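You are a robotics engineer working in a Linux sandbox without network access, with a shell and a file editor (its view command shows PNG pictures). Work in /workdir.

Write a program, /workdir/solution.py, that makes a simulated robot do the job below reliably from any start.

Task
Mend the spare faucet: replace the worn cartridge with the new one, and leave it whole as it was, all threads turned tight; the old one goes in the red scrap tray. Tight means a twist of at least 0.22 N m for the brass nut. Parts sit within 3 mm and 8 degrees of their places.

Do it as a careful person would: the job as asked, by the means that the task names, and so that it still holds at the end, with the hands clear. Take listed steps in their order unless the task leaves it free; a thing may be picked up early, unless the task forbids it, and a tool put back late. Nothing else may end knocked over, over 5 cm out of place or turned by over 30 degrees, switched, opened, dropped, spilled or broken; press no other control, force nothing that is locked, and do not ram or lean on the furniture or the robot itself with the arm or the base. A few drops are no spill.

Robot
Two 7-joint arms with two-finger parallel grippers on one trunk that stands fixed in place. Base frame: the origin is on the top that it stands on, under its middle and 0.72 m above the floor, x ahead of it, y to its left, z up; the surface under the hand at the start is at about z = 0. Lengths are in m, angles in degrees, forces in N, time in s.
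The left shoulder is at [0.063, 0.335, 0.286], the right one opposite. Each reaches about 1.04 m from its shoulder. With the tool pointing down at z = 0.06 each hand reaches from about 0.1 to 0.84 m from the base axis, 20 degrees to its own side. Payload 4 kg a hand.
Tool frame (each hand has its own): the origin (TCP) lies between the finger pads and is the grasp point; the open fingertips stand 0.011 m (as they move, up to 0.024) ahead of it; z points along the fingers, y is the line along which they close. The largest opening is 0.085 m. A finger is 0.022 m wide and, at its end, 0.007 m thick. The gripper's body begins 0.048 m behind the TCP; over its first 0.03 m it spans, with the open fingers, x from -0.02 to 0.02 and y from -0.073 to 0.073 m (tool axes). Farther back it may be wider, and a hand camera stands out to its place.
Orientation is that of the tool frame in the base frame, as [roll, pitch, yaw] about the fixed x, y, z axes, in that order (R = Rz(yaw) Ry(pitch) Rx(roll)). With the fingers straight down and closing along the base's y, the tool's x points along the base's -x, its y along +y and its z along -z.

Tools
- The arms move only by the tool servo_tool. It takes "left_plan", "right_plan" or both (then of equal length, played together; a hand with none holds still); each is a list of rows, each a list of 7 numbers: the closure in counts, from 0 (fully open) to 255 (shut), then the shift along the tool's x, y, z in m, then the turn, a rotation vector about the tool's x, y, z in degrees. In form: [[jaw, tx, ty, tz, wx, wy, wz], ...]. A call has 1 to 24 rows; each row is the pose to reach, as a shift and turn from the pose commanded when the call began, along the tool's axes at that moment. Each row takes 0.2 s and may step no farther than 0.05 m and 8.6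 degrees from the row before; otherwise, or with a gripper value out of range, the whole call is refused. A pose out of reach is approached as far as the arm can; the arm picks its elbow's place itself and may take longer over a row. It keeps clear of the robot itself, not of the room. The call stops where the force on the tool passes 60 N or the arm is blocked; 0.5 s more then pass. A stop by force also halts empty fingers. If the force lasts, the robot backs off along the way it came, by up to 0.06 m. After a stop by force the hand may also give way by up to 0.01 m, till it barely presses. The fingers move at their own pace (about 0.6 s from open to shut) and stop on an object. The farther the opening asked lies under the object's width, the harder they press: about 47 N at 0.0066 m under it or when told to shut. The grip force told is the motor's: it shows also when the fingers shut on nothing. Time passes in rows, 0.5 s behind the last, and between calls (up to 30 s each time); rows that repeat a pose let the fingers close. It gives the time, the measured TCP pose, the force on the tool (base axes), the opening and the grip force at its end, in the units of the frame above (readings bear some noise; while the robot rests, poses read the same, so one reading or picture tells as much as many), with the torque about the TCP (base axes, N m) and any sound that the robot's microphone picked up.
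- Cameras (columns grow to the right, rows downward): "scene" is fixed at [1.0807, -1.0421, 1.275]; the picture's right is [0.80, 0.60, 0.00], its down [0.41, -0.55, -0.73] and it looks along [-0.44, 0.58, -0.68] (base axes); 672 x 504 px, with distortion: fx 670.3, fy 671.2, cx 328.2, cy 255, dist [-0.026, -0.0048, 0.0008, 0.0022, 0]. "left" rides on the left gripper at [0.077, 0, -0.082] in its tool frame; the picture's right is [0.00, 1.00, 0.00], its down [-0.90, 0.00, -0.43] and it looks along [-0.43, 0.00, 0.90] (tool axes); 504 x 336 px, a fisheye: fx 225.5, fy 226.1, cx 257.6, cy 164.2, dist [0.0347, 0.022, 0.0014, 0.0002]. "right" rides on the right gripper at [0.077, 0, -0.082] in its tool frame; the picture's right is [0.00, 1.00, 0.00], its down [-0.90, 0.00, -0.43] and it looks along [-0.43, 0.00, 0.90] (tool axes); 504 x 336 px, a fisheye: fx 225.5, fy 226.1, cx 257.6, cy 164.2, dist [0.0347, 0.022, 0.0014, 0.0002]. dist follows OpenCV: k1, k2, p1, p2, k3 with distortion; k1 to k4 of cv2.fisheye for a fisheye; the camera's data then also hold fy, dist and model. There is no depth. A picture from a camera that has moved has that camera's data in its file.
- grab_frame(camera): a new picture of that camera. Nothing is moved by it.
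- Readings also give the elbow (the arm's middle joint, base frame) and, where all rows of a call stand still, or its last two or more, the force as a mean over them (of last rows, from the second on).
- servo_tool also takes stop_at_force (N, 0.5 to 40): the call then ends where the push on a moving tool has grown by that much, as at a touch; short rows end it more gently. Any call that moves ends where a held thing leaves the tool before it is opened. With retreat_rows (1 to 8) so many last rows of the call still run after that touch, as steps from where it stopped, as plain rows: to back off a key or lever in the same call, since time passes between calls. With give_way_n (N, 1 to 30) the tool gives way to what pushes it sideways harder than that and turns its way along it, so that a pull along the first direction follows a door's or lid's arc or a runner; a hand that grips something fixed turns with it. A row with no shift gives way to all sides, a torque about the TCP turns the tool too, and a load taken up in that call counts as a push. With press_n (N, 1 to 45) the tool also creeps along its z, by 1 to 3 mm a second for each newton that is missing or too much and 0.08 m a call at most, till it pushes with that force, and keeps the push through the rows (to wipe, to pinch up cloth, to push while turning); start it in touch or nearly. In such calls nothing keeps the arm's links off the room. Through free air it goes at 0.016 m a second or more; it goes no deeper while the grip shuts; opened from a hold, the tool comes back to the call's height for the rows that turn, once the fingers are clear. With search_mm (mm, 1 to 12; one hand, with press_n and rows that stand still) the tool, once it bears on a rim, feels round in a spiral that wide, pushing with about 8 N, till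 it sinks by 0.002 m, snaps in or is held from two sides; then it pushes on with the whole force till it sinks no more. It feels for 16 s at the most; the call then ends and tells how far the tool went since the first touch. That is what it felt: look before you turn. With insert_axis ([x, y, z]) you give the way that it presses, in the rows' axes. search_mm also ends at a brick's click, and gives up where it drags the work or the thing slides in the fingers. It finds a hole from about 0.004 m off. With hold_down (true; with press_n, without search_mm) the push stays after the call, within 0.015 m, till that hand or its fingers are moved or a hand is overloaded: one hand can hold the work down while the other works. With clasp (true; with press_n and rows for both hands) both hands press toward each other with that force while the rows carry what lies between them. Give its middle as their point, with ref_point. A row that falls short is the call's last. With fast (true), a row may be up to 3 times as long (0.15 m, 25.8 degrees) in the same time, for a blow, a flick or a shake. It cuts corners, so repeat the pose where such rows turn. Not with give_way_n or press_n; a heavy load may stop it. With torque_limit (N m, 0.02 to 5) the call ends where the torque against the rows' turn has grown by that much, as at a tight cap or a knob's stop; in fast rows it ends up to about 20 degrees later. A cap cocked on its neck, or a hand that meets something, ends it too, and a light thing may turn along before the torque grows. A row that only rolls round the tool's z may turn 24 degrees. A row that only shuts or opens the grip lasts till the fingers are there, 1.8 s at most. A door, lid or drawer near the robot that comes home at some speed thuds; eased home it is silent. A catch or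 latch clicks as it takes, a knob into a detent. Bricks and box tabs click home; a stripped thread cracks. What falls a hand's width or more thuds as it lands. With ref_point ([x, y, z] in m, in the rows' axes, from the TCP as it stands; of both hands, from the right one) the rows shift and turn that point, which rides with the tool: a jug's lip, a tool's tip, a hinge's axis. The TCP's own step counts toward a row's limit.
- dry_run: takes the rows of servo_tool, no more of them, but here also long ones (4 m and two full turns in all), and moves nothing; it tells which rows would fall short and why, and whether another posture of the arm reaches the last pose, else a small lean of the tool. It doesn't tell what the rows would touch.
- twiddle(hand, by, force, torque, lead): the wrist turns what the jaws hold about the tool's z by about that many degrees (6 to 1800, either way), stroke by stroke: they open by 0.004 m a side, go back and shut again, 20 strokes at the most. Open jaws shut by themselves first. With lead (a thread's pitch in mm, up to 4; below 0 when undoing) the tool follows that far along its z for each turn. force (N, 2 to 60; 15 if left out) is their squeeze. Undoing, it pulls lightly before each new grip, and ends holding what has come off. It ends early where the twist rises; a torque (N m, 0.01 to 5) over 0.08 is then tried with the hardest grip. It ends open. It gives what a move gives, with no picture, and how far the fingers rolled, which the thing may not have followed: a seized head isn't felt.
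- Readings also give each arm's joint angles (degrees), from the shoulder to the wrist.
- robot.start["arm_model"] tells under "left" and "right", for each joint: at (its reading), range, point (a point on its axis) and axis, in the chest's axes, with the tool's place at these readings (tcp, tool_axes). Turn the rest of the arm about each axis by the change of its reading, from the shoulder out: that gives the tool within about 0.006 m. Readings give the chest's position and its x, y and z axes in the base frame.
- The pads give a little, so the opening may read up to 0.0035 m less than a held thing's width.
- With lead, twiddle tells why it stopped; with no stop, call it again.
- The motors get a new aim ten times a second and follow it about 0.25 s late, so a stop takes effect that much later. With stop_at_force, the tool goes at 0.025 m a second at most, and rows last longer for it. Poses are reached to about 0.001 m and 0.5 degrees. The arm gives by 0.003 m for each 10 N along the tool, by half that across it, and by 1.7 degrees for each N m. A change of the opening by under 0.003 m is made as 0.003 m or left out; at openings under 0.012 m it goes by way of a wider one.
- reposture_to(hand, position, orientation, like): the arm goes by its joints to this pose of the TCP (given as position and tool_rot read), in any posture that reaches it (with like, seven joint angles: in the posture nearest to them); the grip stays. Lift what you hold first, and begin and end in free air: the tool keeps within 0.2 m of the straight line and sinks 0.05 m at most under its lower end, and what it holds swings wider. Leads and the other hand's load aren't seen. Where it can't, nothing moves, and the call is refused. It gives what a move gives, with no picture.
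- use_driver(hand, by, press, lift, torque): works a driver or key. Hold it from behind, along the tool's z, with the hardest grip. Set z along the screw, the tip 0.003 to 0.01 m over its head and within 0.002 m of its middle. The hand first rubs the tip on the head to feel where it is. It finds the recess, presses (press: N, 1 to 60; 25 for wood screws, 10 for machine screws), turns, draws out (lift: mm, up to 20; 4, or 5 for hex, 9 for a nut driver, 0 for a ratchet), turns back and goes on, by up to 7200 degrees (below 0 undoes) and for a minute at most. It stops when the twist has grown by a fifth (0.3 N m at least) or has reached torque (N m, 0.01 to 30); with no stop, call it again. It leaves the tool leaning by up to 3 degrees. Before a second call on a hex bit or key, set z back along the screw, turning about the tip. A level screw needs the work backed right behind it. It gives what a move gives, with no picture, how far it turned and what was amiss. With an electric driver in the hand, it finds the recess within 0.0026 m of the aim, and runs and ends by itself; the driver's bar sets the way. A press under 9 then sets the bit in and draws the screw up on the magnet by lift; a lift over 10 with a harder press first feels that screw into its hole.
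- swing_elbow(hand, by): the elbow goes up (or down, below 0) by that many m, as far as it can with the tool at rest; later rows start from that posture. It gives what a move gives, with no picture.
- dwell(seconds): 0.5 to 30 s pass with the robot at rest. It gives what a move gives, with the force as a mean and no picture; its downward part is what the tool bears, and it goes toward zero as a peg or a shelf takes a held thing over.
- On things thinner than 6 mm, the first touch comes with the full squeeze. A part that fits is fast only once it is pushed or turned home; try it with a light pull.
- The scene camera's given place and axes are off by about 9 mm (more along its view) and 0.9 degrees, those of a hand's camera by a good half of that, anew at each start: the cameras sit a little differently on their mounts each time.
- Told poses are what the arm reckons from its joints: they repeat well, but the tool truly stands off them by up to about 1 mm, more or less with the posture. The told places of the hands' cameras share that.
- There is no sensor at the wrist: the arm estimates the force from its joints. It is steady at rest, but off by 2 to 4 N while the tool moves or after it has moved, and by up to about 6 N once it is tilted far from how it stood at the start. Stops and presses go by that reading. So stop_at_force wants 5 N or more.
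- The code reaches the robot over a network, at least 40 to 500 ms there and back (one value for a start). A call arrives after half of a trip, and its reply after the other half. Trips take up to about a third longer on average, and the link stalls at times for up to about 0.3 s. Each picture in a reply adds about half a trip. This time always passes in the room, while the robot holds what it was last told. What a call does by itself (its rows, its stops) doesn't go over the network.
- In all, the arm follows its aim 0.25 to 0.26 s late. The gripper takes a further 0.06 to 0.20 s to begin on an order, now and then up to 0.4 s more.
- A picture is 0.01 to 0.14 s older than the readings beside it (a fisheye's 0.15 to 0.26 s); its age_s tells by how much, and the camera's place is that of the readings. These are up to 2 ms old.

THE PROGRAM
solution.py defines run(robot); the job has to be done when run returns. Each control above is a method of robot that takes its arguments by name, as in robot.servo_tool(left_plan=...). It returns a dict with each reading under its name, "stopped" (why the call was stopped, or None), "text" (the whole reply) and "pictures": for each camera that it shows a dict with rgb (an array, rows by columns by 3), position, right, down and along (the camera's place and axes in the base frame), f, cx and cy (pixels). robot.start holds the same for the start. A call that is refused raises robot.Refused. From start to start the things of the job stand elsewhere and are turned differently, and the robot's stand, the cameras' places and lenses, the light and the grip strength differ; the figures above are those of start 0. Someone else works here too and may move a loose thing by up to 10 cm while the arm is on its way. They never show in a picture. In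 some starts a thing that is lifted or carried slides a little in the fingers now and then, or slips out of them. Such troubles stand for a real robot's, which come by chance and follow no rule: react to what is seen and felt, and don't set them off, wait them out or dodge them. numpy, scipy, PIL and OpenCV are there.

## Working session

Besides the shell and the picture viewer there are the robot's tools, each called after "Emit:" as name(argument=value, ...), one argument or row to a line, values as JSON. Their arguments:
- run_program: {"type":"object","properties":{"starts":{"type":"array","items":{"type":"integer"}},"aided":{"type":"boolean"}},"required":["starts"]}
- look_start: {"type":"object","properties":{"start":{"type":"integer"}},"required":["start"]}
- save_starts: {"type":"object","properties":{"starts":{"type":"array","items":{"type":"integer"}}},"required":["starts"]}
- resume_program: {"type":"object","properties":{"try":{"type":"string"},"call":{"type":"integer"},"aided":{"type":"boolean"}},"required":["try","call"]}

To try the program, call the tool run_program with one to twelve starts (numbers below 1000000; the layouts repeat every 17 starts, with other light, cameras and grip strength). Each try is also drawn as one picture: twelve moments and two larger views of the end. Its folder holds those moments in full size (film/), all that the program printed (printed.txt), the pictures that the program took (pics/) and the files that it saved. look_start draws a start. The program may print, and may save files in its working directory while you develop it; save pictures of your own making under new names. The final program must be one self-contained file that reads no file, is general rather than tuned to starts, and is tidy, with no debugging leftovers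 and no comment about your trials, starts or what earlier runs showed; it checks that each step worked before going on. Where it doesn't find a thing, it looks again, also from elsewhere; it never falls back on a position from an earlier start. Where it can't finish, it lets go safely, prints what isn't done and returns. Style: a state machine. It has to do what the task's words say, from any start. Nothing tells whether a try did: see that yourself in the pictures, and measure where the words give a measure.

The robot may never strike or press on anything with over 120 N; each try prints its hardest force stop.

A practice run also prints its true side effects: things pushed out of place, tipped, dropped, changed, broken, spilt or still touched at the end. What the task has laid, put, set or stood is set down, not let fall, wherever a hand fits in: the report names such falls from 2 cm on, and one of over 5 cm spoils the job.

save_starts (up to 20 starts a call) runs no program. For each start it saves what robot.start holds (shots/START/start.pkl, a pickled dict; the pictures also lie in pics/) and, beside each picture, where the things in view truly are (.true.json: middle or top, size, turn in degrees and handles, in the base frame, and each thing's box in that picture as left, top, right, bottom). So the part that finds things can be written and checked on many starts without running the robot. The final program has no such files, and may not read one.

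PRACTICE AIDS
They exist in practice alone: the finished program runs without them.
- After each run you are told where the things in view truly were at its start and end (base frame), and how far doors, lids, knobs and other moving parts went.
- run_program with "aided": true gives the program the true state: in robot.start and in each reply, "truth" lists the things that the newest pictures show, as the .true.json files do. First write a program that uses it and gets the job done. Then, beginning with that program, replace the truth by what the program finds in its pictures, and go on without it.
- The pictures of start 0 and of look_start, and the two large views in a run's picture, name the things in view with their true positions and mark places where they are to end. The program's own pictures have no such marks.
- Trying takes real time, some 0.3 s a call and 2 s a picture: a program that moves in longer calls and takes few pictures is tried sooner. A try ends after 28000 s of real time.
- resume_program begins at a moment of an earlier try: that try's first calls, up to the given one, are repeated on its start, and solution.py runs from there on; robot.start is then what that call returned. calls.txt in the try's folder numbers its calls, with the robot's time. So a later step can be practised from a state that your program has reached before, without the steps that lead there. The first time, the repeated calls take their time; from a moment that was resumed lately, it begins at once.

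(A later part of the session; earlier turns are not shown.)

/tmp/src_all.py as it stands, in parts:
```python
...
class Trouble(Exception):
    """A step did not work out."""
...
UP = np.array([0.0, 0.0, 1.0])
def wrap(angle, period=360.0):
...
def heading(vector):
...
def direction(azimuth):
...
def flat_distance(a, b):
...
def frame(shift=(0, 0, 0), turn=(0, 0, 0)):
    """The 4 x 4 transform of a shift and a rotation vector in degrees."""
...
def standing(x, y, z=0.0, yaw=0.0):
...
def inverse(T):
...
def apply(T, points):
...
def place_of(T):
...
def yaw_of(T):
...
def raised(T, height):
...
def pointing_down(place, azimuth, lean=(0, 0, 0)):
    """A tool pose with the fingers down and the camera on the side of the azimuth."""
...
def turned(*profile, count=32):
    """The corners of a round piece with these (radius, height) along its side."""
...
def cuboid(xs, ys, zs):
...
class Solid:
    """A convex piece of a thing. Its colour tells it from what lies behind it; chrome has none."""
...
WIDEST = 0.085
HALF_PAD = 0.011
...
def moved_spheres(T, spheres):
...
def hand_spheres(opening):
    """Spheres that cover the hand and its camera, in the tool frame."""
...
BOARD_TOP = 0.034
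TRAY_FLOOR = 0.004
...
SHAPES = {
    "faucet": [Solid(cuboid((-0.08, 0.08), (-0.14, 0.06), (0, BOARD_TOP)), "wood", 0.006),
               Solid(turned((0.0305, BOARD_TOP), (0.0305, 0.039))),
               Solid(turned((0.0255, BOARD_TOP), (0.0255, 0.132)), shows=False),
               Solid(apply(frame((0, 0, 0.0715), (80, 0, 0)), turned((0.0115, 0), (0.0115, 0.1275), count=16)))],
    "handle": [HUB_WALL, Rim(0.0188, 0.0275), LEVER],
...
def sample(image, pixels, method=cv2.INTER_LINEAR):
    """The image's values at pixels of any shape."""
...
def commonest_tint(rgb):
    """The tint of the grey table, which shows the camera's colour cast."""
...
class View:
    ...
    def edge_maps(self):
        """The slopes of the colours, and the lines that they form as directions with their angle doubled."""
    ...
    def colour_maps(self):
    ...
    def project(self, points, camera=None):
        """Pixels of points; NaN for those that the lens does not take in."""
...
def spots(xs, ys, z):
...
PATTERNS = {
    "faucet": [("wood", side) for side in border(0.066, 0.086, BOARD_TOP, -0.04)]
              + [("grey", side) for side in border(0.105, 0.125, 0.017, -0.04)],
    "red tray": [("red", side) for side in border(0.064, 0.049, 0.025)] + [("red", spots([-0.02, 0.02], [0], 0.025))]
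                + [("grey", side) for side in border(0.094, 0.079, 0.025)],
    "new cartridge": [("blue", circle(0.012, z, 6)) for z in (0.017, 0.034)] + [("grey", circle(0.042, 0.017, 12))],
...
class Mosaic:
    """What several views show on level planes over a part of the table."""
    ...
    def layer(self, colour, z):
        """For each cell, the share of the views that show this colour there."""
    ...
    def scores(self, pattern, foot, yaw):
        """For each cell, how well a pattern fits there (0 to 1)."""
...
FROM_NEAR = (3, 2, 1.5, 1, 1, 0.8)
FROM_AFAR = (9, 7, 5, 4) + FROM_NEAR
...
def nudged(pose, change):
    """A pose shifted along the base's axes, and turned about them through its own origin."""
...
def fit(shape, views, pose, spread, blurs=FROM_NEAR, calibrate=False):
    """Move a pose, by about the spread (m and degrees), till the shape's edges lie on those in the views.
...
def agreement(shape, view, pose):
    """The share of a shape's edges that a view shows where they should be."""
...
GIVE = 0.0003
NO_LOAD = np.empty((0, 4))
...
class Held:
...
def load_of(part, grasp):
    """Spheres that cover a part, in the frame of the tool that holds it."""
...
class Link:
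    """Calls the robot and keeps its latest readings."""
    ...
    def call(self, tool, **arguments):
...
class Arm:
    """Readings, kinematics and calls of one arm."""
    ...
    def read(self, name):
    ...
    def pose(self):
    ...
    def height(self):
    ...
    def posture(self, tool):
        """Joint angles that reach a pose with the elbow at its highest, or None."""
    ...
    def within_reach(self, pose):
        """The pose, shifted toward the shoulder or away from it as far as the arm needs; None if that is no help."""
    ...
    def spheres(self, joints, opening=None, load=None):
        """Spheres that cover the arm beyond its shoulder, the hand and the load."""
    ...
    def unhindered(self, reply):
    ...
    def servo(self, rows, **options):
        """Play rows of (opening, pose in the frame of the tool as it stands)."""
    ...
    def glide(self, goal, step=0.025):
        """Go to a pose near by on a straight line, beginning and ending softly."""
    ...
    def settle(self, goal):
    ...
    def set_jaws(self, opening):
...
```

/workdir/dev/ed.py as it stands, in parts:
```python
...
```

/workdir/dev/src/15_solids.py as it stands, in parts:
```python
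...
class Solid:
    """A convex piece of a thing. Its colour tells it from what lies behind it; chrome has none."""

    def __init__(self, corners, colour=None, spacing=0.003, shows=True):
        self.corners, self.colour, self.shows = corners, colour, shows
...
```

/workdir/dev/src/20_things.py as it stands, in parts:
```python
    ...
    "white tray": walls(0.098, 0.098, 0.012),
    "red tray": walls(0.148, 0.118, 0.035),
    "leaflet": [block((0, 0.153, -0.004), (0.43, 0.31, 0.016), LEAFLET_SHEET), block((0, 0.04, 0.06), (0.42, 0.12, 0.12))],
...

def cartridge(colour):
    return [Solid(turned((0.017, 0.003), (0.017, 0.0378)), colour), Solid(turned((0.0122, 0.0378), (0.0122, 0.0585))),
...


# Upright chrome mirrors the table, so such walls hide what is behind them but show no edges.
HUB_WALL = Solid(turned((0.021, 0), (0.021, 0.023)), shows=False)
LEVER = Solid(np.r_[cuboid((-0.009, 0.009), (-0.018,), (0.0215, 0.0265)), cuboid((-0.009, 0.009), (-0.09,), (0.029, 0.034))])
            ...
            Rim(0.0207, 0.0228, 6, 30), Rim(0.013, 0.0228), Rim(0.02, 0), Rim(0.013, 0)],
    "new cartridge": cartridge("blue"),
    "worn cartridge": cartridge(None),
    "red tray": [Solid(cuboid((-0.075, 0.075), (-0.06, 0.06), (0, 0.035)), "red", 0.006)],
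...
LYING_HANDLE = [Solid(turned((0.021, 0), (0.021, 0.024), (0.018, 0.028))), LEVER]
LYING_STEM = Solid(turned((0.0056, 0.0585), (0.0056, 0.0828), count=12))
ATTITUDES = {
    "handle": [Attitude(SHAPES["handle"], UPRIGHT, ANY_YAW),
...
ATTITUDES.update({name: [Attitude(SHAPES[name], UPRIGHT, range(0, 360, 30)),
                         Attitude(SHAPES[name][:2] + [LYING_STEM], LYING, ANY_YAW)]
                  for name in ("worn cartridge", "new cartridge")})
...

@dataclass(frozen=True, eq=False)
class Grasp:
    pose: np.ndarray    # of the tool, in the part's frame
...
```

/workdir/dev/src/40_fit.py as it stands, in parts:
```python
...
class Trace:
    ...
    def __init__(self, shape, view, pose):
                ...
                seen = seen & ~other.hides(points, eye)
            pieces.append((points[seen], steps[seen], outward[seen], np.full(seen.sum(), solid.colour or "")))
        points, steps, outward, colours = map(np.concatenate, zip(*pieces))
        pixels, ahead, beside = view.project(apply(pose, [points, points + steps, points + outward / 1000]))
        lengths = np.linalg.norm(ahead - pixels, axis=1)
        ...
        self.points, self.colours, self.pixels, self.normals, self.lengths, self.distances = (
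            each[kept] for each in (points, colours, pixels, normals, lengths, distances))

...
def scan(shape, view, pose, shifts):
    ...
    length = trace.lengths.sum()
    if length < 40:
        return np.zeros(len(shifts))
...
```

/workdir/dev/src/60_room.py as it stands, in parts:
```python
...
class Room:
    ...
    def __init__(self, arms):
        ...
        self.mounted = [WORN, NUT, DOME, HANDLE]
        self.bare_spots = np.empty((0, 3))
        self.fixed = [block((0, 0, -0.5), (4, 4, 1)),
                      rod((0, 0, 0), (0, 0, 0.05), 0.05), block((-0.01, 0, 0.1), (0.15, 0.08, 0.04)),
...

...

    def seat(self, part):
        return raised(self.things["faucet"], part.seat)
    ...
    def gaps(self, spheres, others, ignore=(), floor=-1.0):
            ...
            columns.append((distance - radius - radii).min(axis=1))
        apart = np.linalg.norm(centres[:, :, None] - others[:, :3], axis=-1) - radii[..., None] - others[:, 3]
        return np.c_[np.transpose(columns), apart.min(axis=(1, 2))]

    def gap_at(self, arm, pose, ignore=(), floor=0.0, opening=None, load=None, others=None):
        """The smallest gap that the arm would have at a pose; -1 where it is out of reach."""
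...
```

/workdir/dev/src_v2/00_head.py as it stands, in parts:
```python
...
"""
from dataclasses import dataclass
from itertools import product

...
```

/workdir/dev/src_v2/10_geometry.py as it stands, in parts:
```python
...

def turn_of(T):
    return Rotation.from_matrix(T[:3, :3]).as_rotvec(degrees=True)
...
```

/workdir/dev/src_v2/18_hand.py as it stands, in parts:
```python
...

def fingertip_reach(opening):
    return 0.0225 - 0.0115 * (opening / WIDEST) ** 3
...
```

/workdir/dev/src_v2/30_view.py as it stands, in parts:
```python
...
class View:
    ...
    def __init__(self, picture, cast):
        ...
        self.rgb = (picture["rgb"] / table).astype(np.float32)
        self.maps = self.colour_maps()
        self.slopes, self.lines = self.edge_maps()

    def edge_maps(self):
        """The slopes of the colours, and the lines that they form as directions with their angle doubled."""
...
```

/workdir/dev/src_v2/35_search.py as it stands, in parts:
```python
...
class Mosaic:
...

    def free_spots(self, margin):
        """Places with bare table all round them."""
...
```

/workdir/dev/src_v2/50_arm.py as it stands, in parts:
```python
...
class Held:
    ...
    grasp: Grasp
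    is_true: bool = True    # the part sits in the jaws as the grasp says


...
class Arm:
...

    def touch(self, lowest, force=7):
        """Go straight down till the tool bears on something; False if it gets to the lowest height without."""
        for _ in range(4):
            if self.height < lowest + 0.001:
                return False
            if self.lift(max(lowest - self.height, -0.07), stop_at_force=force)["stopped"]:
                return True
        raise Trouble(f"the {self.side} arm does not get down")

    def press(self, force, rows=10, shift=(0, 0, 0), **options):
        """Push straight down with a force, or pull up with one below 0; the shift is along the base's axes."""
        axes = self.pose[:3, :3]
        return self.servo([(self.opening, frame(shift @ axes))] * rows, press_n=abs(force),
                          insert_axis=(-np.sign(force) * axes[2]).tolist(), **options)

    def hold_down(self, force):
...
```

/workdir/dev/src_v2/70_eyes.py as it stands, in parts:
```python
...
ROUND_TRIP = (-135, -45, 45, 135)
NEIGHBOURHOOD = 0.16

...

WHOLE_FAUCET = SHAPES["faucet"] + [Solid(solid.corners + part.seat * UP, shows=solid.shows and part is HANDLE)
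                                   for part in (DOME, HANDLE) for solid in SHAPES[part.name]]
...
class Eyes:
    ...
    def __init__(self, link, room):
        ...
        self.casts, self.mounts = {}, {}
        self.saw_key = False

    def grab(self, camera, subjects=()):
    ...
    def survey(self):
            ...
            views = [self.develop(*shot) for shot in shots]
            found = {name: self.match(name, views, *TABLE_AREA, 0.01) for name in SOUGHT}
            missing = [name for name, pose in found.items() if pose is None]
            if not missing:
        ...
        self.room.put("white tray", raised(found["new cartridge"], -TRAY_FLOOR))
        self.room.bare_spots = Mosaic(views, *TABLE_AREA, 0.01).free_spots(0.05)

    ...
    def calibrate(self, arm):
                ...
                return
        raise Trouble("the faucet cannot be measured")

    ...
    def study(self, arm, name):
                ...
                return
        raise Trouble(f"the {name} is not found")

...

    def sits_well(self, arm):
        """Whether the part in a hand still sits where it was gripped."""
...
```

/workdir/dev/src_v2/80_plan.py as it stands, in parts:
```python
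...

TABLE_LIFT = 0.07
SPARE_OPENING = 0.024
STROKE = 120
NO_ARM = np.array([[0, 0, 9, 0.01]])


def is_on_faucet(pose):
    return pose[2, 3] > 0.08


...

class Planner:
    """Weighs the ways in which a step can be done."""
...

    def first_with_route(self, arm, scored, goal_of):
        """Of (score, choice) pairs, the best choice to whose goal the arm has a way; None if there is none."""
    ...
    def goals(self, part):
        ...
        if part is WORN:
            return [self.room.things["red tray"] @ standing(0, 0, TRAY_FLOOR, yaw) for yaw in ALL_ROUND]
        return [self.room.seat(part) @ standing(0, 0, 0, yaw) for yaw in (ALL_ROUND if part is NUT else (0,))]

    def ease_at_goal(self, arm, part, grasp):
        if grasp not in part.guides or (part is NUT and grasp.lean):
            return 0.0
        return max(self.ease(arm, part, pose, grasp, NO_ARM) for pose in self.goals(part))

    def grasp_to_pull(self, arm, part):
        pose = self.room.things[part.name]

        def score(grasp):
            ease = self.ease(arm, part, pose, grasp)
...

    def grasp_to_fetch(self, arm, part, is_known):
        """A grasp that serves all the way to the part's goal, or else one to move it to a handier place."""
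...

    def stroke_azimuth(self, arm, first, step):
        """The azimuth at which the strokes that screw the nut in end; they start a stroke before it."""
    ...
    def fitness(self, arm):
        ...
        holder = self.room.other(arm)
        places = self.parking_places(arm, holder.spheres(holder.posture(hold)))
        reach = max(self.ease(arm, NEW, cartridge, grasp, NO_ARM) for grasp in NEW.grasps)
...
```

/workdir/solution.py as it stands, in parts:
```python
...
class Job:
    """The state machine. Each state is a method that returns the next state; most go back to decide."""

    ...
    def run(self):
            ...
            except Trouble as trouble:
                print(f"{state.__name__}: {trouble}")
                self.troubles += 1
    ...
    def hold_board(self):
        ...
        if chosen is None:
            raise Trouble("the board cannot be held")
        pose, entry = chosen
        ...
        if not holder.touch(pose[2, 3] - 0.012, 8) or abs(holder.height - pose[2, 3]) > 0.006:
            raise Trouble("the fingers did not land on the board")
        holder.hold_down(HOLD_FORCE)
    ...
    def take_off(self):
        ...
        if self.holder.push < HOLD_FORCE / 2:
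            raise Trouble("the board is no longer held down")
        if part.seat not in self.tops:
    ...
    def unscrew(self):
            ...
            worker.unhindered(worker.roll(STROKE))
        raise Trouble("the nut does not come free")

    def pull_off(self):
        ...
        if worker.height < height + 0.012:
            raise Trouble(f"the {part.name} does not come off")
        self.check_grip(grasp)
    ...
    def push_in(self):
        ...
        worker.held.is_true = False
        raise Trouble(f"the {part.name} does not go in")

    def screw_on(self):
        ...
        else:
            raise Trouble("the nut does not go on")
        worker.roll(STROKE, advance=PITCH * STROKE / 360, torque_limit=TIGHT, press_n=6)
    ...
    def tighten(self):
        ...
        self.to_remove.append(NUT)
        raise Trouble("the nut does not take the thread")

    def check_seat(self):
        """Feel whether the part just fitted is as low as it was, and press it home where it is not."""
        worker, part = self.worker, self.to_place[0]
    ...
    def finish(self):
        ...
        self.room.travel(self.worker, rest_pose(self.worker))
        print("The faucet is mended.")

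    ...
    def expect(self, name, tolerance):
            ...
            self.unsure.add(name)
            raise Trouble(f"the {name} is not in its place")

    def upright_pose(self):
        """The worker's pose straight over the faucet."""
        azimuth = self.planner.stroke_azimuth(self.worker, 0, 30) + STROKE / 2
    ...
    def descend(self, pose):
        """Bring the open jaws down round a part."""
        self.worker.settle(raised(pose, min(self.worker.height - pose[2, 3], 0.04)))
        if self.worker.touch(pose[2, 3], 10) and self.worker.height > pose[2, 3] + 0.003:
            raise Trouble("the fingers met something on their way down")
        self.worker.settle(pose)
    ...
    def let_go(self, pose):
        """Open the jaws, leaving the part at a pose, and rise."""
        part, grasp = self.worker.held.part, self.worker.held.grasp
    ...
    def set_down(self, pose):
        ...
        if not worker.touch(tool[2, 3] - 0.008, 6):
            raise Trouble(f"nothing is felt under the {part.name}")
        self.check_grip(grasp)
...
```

```bash
cd /workdir; cat > /tmp/t.py <<'E'
import sys,time; sys.path.insert(0,'/workdir/dev')
from recs import *
R=load('039_start140'); S=SHAPES['new cartridge']; ims=[]
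T=R[-1]['things']['new cartridge']
for r in R[-5:]:
    v=view(r); ims.append(draw(S,v,T,size=330,half=60,label='%.2f'%agreement(S,v,T)))
R=load('039_start137'); vs=[view(r) for r in R[:7]]
casts={c:np.median([commonest_tint(r['picture']['rgb']) for r in R[:7] if r['camera']==c],axis=0) for c in('scene','left','right')}
for r in R[:7]: r['cast']=casts[r['camera']]
vs=[view(r) for r in R[:7]]
m=Mosaic(vs,*TABLE_AREA,0.01); s=m.scores(PATTERNS['new cartridge'],0.004,0)
for p in((0.18,0.22),(1.08,-0.89)):
    i,j=((np.array(p)-TABLE_AREA[0])/0.01).round().astype(int); print(p,s[max(i-2,0):i+3,max(j-2,0):j+3].max())
big=lambda a: cv2.resize(np.dstack([(a*255).clip(0,255).astype(np.uint8)]*3),(330,330))
ims+=[big(s),big(m.layer('blue',0.021)),big(m.layer('grey',0.0)),cv2.resize(np.ascontiguousarray(R[0]['picture']['rgb']),(330,330)),cv2.resize(np.ascontiguousarray(R[3]['picture']['rgb']),(330,330))]
sheet(ims,5,'/tmp/a.png')
E
python3 /tmp/t.py; grep calibrate runs/039_start140/log.txt
```

```text
(0.18, 0.22) 0.44508016
(1.08, -0.89) 0.5171942
  68.9   calibrate left err[1.1 1.3 0.0|-0.1] ag 0.66 0.75 0.78 0.74 0.76 0.79 0.83 0.81
```

View /tmp/a.png

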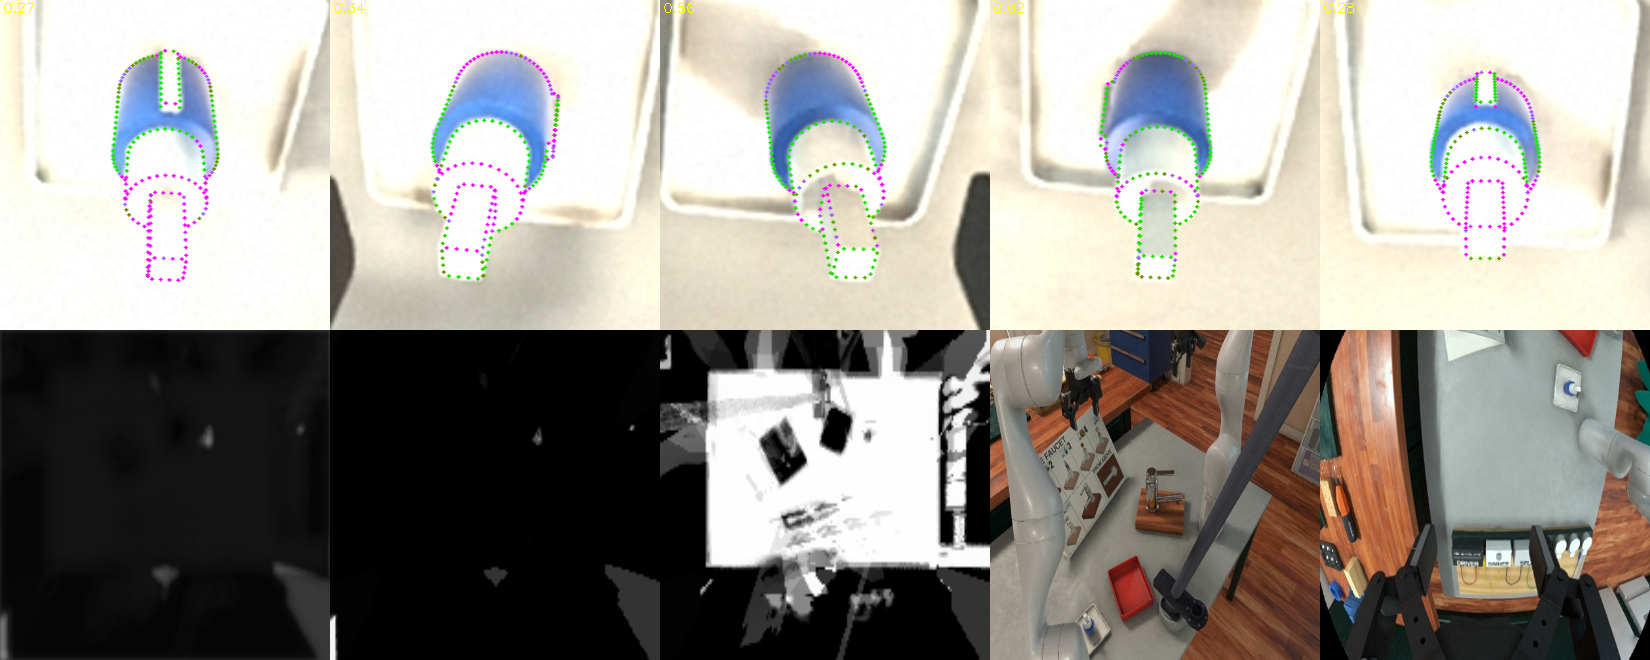

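```bash
cd /workdir; python3 - <<'E'
import sys; sys.path.insert(0,'dev')
from ed import sub
sub('00_',"from dataclasses import dataclass\n","from dataclasses import dataclass, replace\n")
sub('10_',"def turn_of(T):",'''def tilt_of(T):
    return float(np.degrees(np.arccos(np.clip(T[2, 2], -1, 1))))


def turn_of(T):''')
sub('15_','''    """A convex piece of a thing. Its colour tells it from what lies behind it; chrome has none."""

    def __init__(self, corners, colour=None, spacing=0.003, shows=True):''','''    """A convex piece of a thing, with the colour that sets it off, if any, and how well its edges show (0 to 1)."""

    def __init__(self, corners, colour=None, spacing=0.003, shows=1.0):''')
sub('18_',"def fingertip_reach(",'''def sphere_gap(spheres, others):
    """The smallest gap between two sets of spheres; the first may be a stack of sets."""
    apart = np.linalg.norm(spheres[..., None, :3] - others[:, :3], axis=-1) - spheres[..., 3:] - others[:, 3]
    return apart.min(axis=(-2, -1))


def fingertip_reach(''')
s=open('dev/src/20_things.py').read().replace('shows=False','shows=0'); open('dev/src/20_things.py','w').write(s)
sub('20_',("def cartridge(","# Upright chrome"),'''def cartridge(colour, shows):
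    """Barrel, neck, stem and key."""
    return [Solid(turned((0.017, 0.003), (0.017, 0.0378)), colour),
            Solid(turned((0.0122, 0.0378), (0.0122, 0.0585)), shows=shows),
            Solid(cuboid((-0.0048, 0.0048), (-0.0048, 0.0048), (0.0585, 0.0828)), shows=shows),
            Solid(cuboid((0.016, 0.019), (-0.003, 0.003), (0.0035, 0.0335)), shows=shows)]


''',
'cartridge("blue"),','cartridge("blue", 0.3),','cartridge(None),','cartridge(None, 1.0),',
"LYING_STEM = Solid(turned((0.0056, 0.0585), (0.0056, 0.0828), count=12))\n","ROUND_STEM = turned((0.0056, 0.0585), (0.0056, 0.0828), count=12)\n",
"Attitude(SHAPES[name][:2] + [LYING_STEM], LYING, ANY_YAW)]","Attitude(SHAPES[name][:2] + [Solid(ROUND_STEM, shows=SHAPES[name][2].shows)], LYING, ANY_YAW)]",
("@dataclass(frozen=True, eq=False)\nclass Grasp:",None),'''def middle_of(name, pose):
    """The point on the table under the middle of a part, or under the origin of another thing."""
    corners = apply(pose, corners_of(shape_of(name, pose)) if name in ATTITUDES else np.zeros((1, 3)))
    return (corners.min(axis=0) + corners.max(axis=0)) * (0.5, 0.5, 0)


@dataclass(frozen=True, eq=False)
class Grasp:
    pose: np.ndarray    # of the tool, in the part's frame
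    width: float        # between the jaws
    lean: float         # of the hand, toward the camera's side

    @property
    def is_from_top(self):
        return self.pose[2, 2] < -0.65


ALL_ROUND = range(0, 360, 30)
LEANS = (0, 10, -10, 20, -20, -32, 32, -45)


def grasps(tip, width, azimuths=ALL_ROUND, leans=LEANS, axes=UPRIGHT):
    """Grasps from above in these axes, with the pads on the z axis and the fingertips at this height."""
    result = []
    for lean, azimuth in product(leans, azimuths):
        middle = tip + HALF_PAD * np.abs(direction(lean)).sum()
        pad = pointing_down((0, 0, middle), azimuth, lean * direction(azimuth + 90))
        result.append(Grasp(axes @ pad @ frame((0, 0, HALF_PAD - fingertip_reach(width))), width, lean))
    return result


def side_grasps(height, width):
    """Grasps for a round part that lies on its side, at this height on its axis."""
    return grasps(-0.012, width, (0, 180), LEANS, raised(inverse(LYING), height))


def foot_grasps(depth, width, azimuths=ALL_ROUND):
    """Grasps for an upturned part that reach this far past its foot."""
    return grasps(-depth, width, azimuths, LEANS[:5], UPTURNED)


@dataclass(frozen=True, eq=False)
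class Part:
    """A part of the faucet."""
    name: str
    seat: float         # height of its foot when it is home
    top: tuple          # where its top is felt: height above its foot, and the jaws' opening
    lift: float         # from its seat to where it is clear of the faucet
    pull: float         # the force that it may take to pull it off
    spheres: tuple      # cover it while it is carried
    grasps: list        # to take it off or move it
    guides: list        # to put it in
    rescues: list       # to pick it up when it has fallen over


HUB_GRASPS = (grasps(0.002, 0.042, (75, 90, 105, -75, -90, -105)) + grasps(0.002, 0.042, (60, 120), (0, 20, 32))
              + grasps(0.002, 0.042, (-60, -120), (0, -20, -32, -45)))
LEVER_GRASPS = [grasp for y, side in product((-0.05, -0.07), (90, -90)) for grasp in grasps(
    -0.008, 0.005, (90, 270), LEANS[:5], frame((0, y, 0.022 - 0.105 * y), (-6, 0, 0)) @ frame(turn=(0, side, 0)))]
HANDLE = Part("handle", 0.156, (0.028, 0.0), 0.042, 30,
              ((0, 0, 0.01, 0.026), (0, -0.035, 0.022, 0.016), (0, -0.06, 0.024, 0.016), (0, -0.083, 0.026, 0.016)),
              HUB_GRASPS, HUB_GRASPS, LEVER_GRASPS + foot_grasps(0.016, 0.042, (-25, 0, 25, 155, 180, 205)))
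DOME_GRASPS = grasps(0.002, 0.05)
DOME = Part("dome", 0.132, (0.022, 0.026), 0.06, 22, ((0, 0, 0.012, 0.028),),
            DOME_GRASPS, DOME_GRASPS, side_grasps(0.004, 0.05) + foot_grasps(0.018, 0.05))
NUT_GRASPS = grasps(0.0055, 0.0405, range(30, 360, 60))
NUT = Part("nut", 0.124, (0.022, 0.029), 0.068, 0, ((0, 0, 0.012, 0.025),),
           NUT_GRASPS, NUT_GRASPS, side_grasps(0.004, 0.0405) + foot_grasps(0.018, 0.0405))
NUT_FLATS, = grasps(0.0125, 0.0356, (0,), (0,))
NECK_GRASPS = grasps(0.046, 0.024)
STEM_GRASPS = grasps(0.0625, 0.01, range(0, 360, 90), LEANS[:7])
BARREL_GRASPS = side_grasps(0.016, 0.035)
CARTRIDGE = 0.088, (0.082, 0.0), 0.064, 22, ((0, 0, 0.01, 0.022), (0, 0, 0.035, 0.02), (0, 0, 0.07, 0.012)), NECK_GRASPS
WORN = Part("worn cartridge", *CARTRIDGE, NECK_GRASPS + BARREL_GRASPS, BARREL_GRASPS)
NEW = Part("new cartridge", *CARTRIDGE, STEM_GRASPS, BARREL_GRASPS)
PARTS = {part.name: part for part in (HANDLE, DOME, NUT, WORN, NEW)}
''')
sub('40_',("            pieces.append((points[seen]","        pixels, ahead"),'''            pieces.append([each[seen] for each in (points, steps, outward, np.full(len(points), solid.colour or ""),
                                                   np.full(len(points), solid.shows))])
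        points, steps, outward, colours, shows = map(np.concatenate, zip(*pieces))
''',"(points, colours, pixels, normals, lengths, distances))","(points, colours, pixels, normals, lengths * shows, distances))",
"    if length < 40:","    if length < 30:")
open('dev/src/40_fit.py','a').write('''

TILE = 0.048


def hunt(attitudes, views, middle, reach, floor):
    """Poses in which a part may rest within reach of a place, the likeliest first; floor gives the heights there."""
    steps, count = np.arange(-7.5, 8) * TILE / 16, round(reach / TILE)
    centres = spots(*[np.arange(-count, count + 1) * TILE] * 2, 0)
    found = []
    for centre in centres[np.linalg.norm(centres, axis=1) <= reach + TILE / 4]:
        shifts = middle + centre + spots(steps, steps, 0)
        shifts[:, 2] = floor(shifts)
        busy = np.median([sample(view.maps["edges"], view.project(shifts + 0.015 * UP)) for view in views], axis=0)
        shifts = shifts[busy > 0.1]
        for attitude in attitudes if len(shifts) else ():
            scores = np.array([[scan(attitude.shape, view, pose, shifts) for view in views] for pose in attitude.poses])
            scores = np.sort(scores, axis=1)[:, -3:].mean(axis=1)
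            i, j = np.unravel_index(scores.argmax(), scores.shape)
            found.append((scores[i, j], frame(shifts[j]) @ attitude.poses[i]))
    return [pose for _, pose in sorted(found, key=lambda pair: -pair[0])]
''')
sub('30_',"""        self.maps = self.colour_maps()
        self.slopes, self.lines = self.edge_maps()
""","""        self.slopes, self.lines = self.edge_maps()
        self.maps = {**self.colour_maps(), "edges": cv2.GaussianBlur(np.linalg.norm(self.lines, axis=2), (0, 0), 6)}
""")
sub('35_',("    def free_spots(",None),'''    def room(self, mask):
        """For each cell of a mask, the distance to the mask's edge."""
        return cv2.distanceTransform(np.pad(mask, 1).astype(np.uint8), cv2.DIST_L2, 5)[1:-1, 1:-1] * self.cell

    def table(self):
        """For each cell, how far it lies inside the outline of the largest bare area."""
        core = self.room(self.layer("grey", 0.0) > 0.7) > 0.025
        labels = cv2.connectedComponents(core.astype(np.uint8))[1]
        largest = labels == 1 + np.bincount(labels[core] - 1, minlength=1).argmax()
        outline = np.zeros(core.shape, np.uint8)
        if largest.any():
            cv2.fillConvexPoly(outline, cv2.convexHull(np.argwhere(largest)[:, ::-1].astype(np.int32)), 1)
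        return self.room(cv2.dilate(outline, np.ones((5, 5))))

    def free_spots(self, margin):
        """Places with bare table all round them, and their distances from the table's edge."""
        inside = self.table()
        free = (self.room(self.layer("grey", 0.0) > 0.7) > margin) & (inside > 0)
        return np.array([(self.xs[i], self.ys[j], 0.0) for i, j in np.argwhere(free)]).reshape(-1, 3), inside[free]


def best_match(mosaics, pattern, yaws, foot, allowed):
    """The pose at which a pattern fits best, and how well; of several mosaics, those that show it count."""
    found = -1.0, None
    for yaw in yaws:
        scores = allowed * np.sum([mosaic.scores(pattern, foot, yaw) ** 4 for mosaic in mosaics], axis=0) ** 0.25
        i, j = np.unravel_index(scores.argmax(), scores.shape)
        if scores[i, j] > found[0]:
            found = float(scores[i, j]), standing(mosaics[0].xs[i], mosaics[0].ys[j], foot, yaw)
    return found
''')
E
cat > /tmp/t.py <<'E'
import sys,time; sys.path.insert(0,'/workdir/dev')
from recs import *
ims=[]; seen=set()
for d in sorted(glob.glob('/workdir/runs/0[23]*/recs.pkl'))[::-1]:
    n=int(d.split('start')[1].split('/')[0])
    if n%17 in seen: continue
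    R=pickle.load(open(d,'rb'))
    if 'covers' not in R[0]: continue
    seen.add(n%17); R=[r for r in R if r['tag']=='survey']
    casts={c:np.median([commonest_tint(r['picture']['rgb']) for r in R if r['camera']==c],axis=0) for c in('scene','left','right')}
    for r in R: r['cast']=casts[r['camera']]
    m=Mosaic([view(r) for r in R],*TABLE_AREA,0.01); t=m.table(); g=m.layer('grey',0.0)
    im=np.dstack([g*200+55*(t>0),g*200,g*200+55*(t>0.12)]).clip(0,255).astype(np.uint8); im=cv2.resize(im,None,fx=2,fy=2); cv2.putText(im,str(n),(3,14),0,0.5,(0,255,0)); ims.append(im)
sheet(ims,4,'/tmp/a.png'); print(seen)
E
python3 /tmp/t.py
```

```text
{0, 1, 2, 4, 5, 6, 7, 8, 9}
```

View /tmp/a.png

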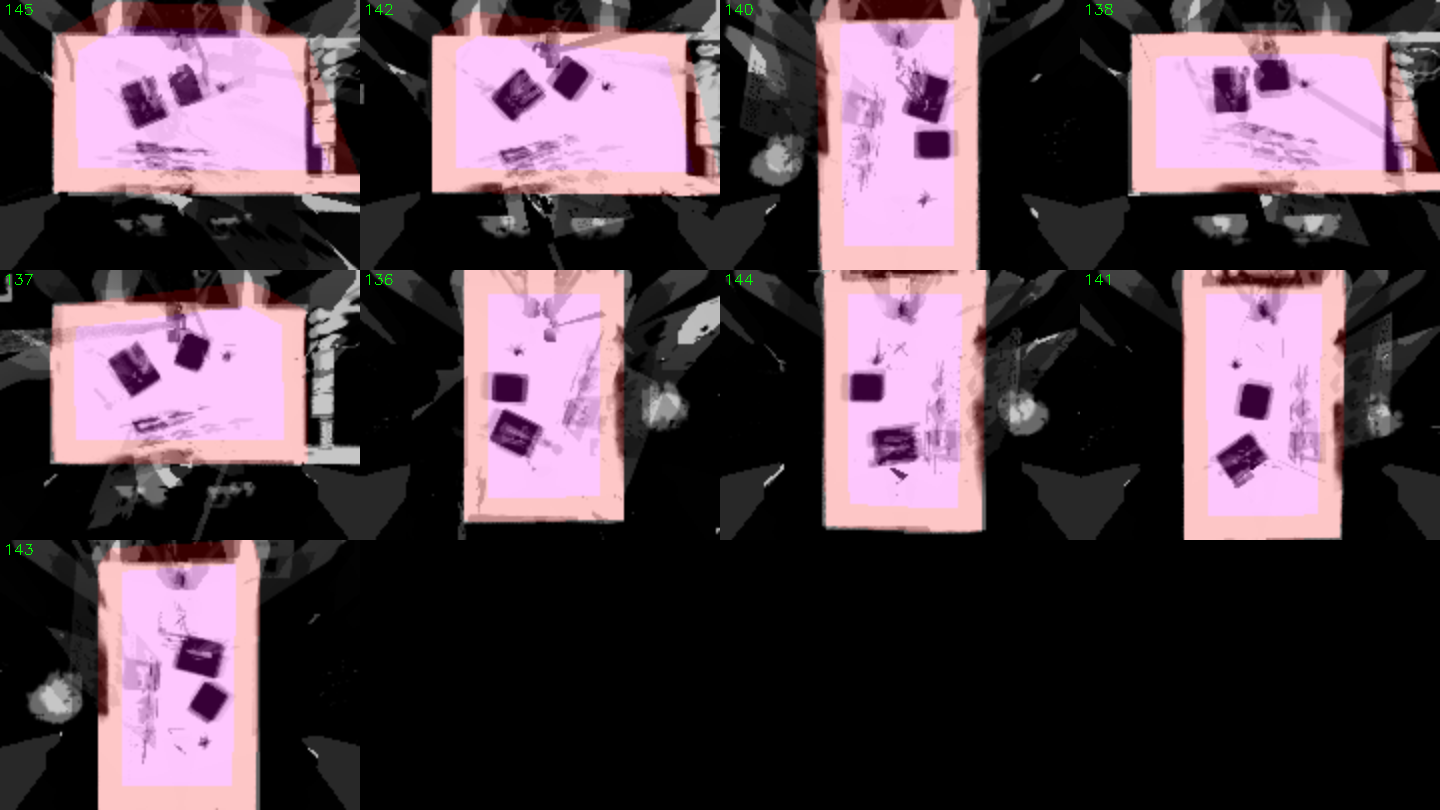

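```bash
cd /workdir; python3 - <<'E'
import sys; sys.path.insert(0,'dev')
from ed import sub
sub('50_',"""    is_true: bool = True    # the part sits in the jaws as the grasp says
""","""    is_true: bool       # the part sits in the jaws just as the grasp says
""",
("    def touch(self, lowest","    def press("),'''    def touch(self, lowest, force=7):
        """Go straight down till the tool bears on something; False if it gets to the lowest height without."""
        for _ in range(4):
            if self.height < lowest + 0.001:
                return False
            if self.lift(max(lowest - self.height, -0.07), stop_at_force=force)["stopped"]:
                return True
        raise Trouble(f"the {self.side} arm does not get down")

    def reach_out(self, distance, **options):
        """Move along the fingers."""
        shares = np.arange(1, 13) / 12
        return self.servo([(self.opening, frame((0, 0, distance * s))) for s in shares], **options)

''',
"""    @property
    def load(self):""",'''    @property
    def place(self):
        return np.array(self.read("position"))

    @property
    def load(self):''')
sub('60_',"        self.bare_spots = np.empty((0, 3))\n","        self.bare_spots, self.edge_distances = np.empty((0, 3)), np.empty(0)\n",
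("        apart = np.linalg.norm(centres[:, :, None]","    def gap_at"),"""        return np.c_[np.transpose(columns), sphere_gap(spheres, others)]

""")
sub('70_',("NEIGHBOURHOOD = 0.16","WHOLE_FAUCET ="),'''OVERVIEW = 0.25, 0.0
SEARCH_REACH = 0.2
SEARCH_ROUND = [np.zeros(3)] + [0.25 * direction(azimuth) for azimuth in range(0, 360, 60)]
TUMBLE = (0.004, 0.004, 0.003, 6, 6, 6)

# For the things that have a pattern: the yaws to try, the height of the foot, and the least score.
SOUGHT = {"faucet": (range(0, 180, 5), 0.0, 0.55), "red tray": (range(0, 180, 6), 0.0, 0.55),
          "new cartridge": ((0,), TRAY_FLOOR, 0.3), "leaflet": (range(0, 360, 6), 0.0, 0.6)}

# For each thing that is measured: the tool's height and its distance to the side while it looks,
# how far a first guess may be off (m and degrees), and the least share of its edges that have to show.
MEASURED = {
    "faucet": (OVERVIEW, (0.01, 0.01, 0, 0, 0, 5), 0.42),
    "red tray": (OVERVIEW, (0.01, 0.01, 0, 0, 0, 5), 0.42),
    "handle": ((0.1, 0.0), (0.004, 0.004, 0, 0, 0, 5), 0.45),
    "dome": ((0.1, 0.0), (0.004, 0.004, 0, 0, 0, 5), 0.45),
    "nut": ((0.1, 0.0), (0.004, 0.004, 0, 0, 0, 5), 0.42),
    "worn cartridge": ((0.13, 0.0), (0.004, 0.004, 0, 0, 0, 5), 0.36),
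    "new cartridge": ((0.12, 0.07), (0.004, 0.004, 0.003, 0, 0, 4), 0.28),
}

''',
"shows=solid.shows and part is HANDLE)","shows=solid.shows * (part is HANDLE))",
"        self.saw_key = False\n","        self.saw_key = False    # whether the new cartridge's key showed when it was last measured\n",
("            found = {name: self.match(name, views, *TABLE_AREA","            missing ="),'''            table = Mosaic(views, *TABLE_AREA, 0.01)
            found = {name: self.match(name, views, *TABLE_AREA, 0.01, table.table() > 0.02) for name in SOUGHT}
''',
("        self.room.bare_spots = Mosaic","    def sits_well"),'''        self.room.bare_spots, self.room.edge_distances = table.free_spots(0.05)

    @staticmethod
    def match(name, views, low, high, cell, allowed=True):
        """Where in an area the colours of a thing show, or None."""
        yaws, foot, least = SOUGHT[name]
        groups = [[view] for view in views] if name == "leaflet" else [views]
        mosaics = [Mosaic(group, low, high, cell) for group in groups]
        score, pose = best_match(mosaics, PATTERNS[name], yaws, foot, allowed)
        return pose if score > least else None

    def walk_round(self, arm, centre, viewpoint, subjects):
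        """Views of a place from those sides that the arm can get to."""
        height, aside = viewpoint
        views = []
        for azimuth in heading(centre - arm.shoulder) + np.array(ROUND_TRIP):
            for share, extra in ((1, 0), (0.5, 0), (0, 0), (0, 0.04), (0, 0.09), (0, 0.15)):
                place = centre + share * aside * direction(azimuth) + (height + extra) * UP
                pose = arm.within_reach(pointing_down(place, azimuth))
                if pose is not None and self.room.gap_at(arm, pose) > 0.012 and self.room.route(arm, pose):
                    self.room.travel(arm, pose)
                    views.append(self.shoot(arm, *subjects))
                    break
        return views

    def calibrate(self, arm):
        """Measure the whole faucet, and with it how the arm's camera sits on its mount; False if that fails."""
        viewpoint, spread, least = MEASURED["faucet"]
        for _ in range(3):
            aim = place_of(self.room.things["faucet"])
            views = self.walk_round(arm, aim, viewpoint, self.room.stack)
            board = self.match("faucet", views, aim[:2] - 0.3, aim[:2] + 0.3, 0.005)
            if len(views) < 3 or board is None:
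                return False
            board = fit(WHOLE_FAUCET[:1], views, board, spread, FROM_AFAR, calibrate=True)
            pose = max(board, board @ ABOUT_FACE, key=lambda T: sum(
                agreement(WHOLE_FAUCET[1:], view, fit(WHOLE_FAUCET, [view], T, spread)) for view in views))
            pose = fit(WHOLE_FAUCET, views, pose, spread, FROM_NEAR * 2, calibrate=True)
            self.room.put("faucet", pose)
            if sum(agreement(WHOLE_FAUCET, view, pose) > least for view in views) > 2:
                self.mounts[arm.side] = inverse(views[0].told) @ views[0].camera
                return True
        return False

    def guesses(self, name, views, middle, reach):
        """Poses to start a fit from: the one last known, then what a search of the views turns up."""
        known = self.room.things[name]
        if name in PARTS:
            return [known] + hunt(ATTITUDES[name], views, middle, reach, self.room.floor)[:6]
        pose = self.match(name, views, middle[:2] - 0.3, middle[:2] + 0.3, 0.005)
        if pose is None:
            return [known]
        is_flipped = name == "faucet" and abs(wrap(yaw_of(pose) - yaw_of(known))) > 90
        return [known, pose @ ABOUT_FACE if is_flipped else pose]

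    def refined(self, name, views, guess):
        """A guess fitted to the views, with the share of the edges that show; a part may lean on something."""
        shape, spread = shape_of(name, guess), MEASURED[name][1]
        if name == NEW.name and tilt_of(guess) == 0:
            guess = fit(shape[:1], views, guess, (*spread[:5], 0), FROM_AFAR)
            guess = standing(*guess[:3, 3], key_yaw(views, guess)[0])
        pose = fit(shape, views, guess, spread, FROM_NEAR if name in PARTS else FROM_AFAR)
        choices = [(0.0, pose)] + [(-0.08, fit(shape, views, pose, TUMBLE, FROM_AFAR[2:]))] * (name in PARTS)
        return max(((bias + np.median([agreement(shape, view, T) for view in views]), T) for bias, T in choices),
                   key=lambda pair: pair[0])

    def locate(self, name, views, middle, reach):
        """Note the pose in which the views show a thing best; False if they do not show it."""
        if not views:
            return False
        scores, poses = zip(*(self.refined(name, views, guess) for guess in self.guesses(name, views, middle, reach)))
        best = 0 if scores[0] > max(scores) - 0.02 else np.argmax(scores)
        if scores[best] < MEASURED[name][2]:
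            return False
        self.room.put(name, poses[best])
        if name == NEW.name:
            self.saw_key = key_yaw(views, poses[best])[1]
        return True

    def study(self, arm, name):
        """Measure a thing from all round; False if it is not at or near its place."""
        for _ in range(3):
            aim = self.room.middle(name)
            if not self.locate(name, self.walk_round(arm, aim, MEASURED[name][0], (name,)), aim, 0.0):
                return False
            if flat_distance(aim, self.room.middle(name)) < 0.03:
                return True
        return False

    def seek(self, arm, name, place):
        """Look for a thing round a place from higher up, and study what shows there."""
        views = self.walk_round(arm, place, OVERVIEW, (name,))
        return self.locate(name, views, place, SEARCH_REACH) and self.study(arm, name)

    def confirm(self, arm, name, tolerance):
        """Whether one look from where the hand is shows a thing in its place."""
        known, (_, spread, least) = self.room.things[name], MEASURED[name]
        shape, view = shape_of(name, known), self.shoot(arm, name)
        pose = fit(shape, [view], known, spread, FROM_NEAR if name in PARTS else FROM_AFAR)
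        return agreement(shape, view, pose) > 0.8 * least and flat_distance(pose[:3, 3], known[:3, 3]) < tolerance

''')
sub('20_',("def middle_of(","@dataclass(frozen=True, eq=False)\nclass Grasp"),"")
sub('60_',"    def seat(self, part):",'''    def middle(self, name):
        """The point on the table under the middle of a part, or under the origin of another thing."""
        pose = self.things[name]
        corners = apply(pose, corners_of(shape_of(name, pose)) if name in PARTS else np.zeros((1, 3)))
        return (corners.min(axis=0) + corners.max(axis=0)) * (0.5, 0.5, 0)

    def seat(self, part):''')

sub('80_',("TABLE_LIFT =","def is_on_faucet"),'''TABLE_LIFT = 0.07
SPARE_OPENING = 0.024
STEEPEST_HAND = 47
STROKE = 120
BACK_OFF = 0.06
NO_ARM = np.array([[0, 0, 9, 0.01]])


''',
("class Planner:","    def first_with_route"),'''def backed_off(tool):
    return tool @ frame((0, 0, -BACK_OFF))


def room_between(grasp, other):
    """The gap between two hands on the same part, be their jaws shut or open."""
    hands = [np.concatenate([moved_spheres(each.pose, hand_spheres(each.width + spare)) for spare in (0, SPARE_OPENING)])
             for each in (grasp, other)]
    return sphere_gap(*hands)


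@cache
def takeovers(part, grasp):
    """The grasps from the top with which a second hand can take a part over, the best first."""
    scored = [(min(room_between(grasp, other), 0.008) - abs(other.lean) / 10000, other) for other in part.grasps]
    return [other for score, other in sorted(scored, key=lambda pair: -pair[0]) if score > LEAST_CLEARANCE][:4]


class Planner:
    """Weighs the ways in which a step can be done."""

    def __init__(self, room):
        self.room = room
        self.dice = np.random.default_rng(0)

    def ease(self, arm, part, pose, grasp, others=None):
        """How well an arm can take or leave a part at a pose with a grasp: about 1 at best, 0 if not at all."""
        tool = pose @ grasp.pose
        if tilt_of(tool) < 180 - STEEPEST_HAND or abs(tool[2, 1]) > 0.26:
            return 0.0
        postures = [arm.posture(T) for T in (tool, raised(tool, 0.03), hover(part, pose, grasp))]
        if any(joints is None for joints in postures):
            return 0.0
        spheres = np.array([arm.spheres(joints, grasp.width + SPARE_OPENING, NO_LOAD) for joints in postures])
        floor = pose[2, 3] if is_on_faucet(pose) else self.room.floor(tool[None, :3, 3])[0]
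        ignore = self.room.stack if is_on_faucet(pose) else (part.name,)
        others = self.room.other_spheres(arm) if others is None else others
        gap = self.room.gaps(spheres, others, ignore, floor).min()
        lifted = moved_spheres(hover(part, pose, grasp), load_of(part, grasp))
        if min(gap, self.room.gaps(lifted[None], others, ignore, floor).min()) < LEAST_CLEARANCE:
            return 0.0
        slack = np.minimum(arm.highest - postures, postures - arm.lowest).min(axis=0)
        comfort = 0.6 * min(gap / CLEARANCE, 1) + 0.2 * min(slack[6] / 25, 1) + 0.2 * min(slack[3] / 10, 1)
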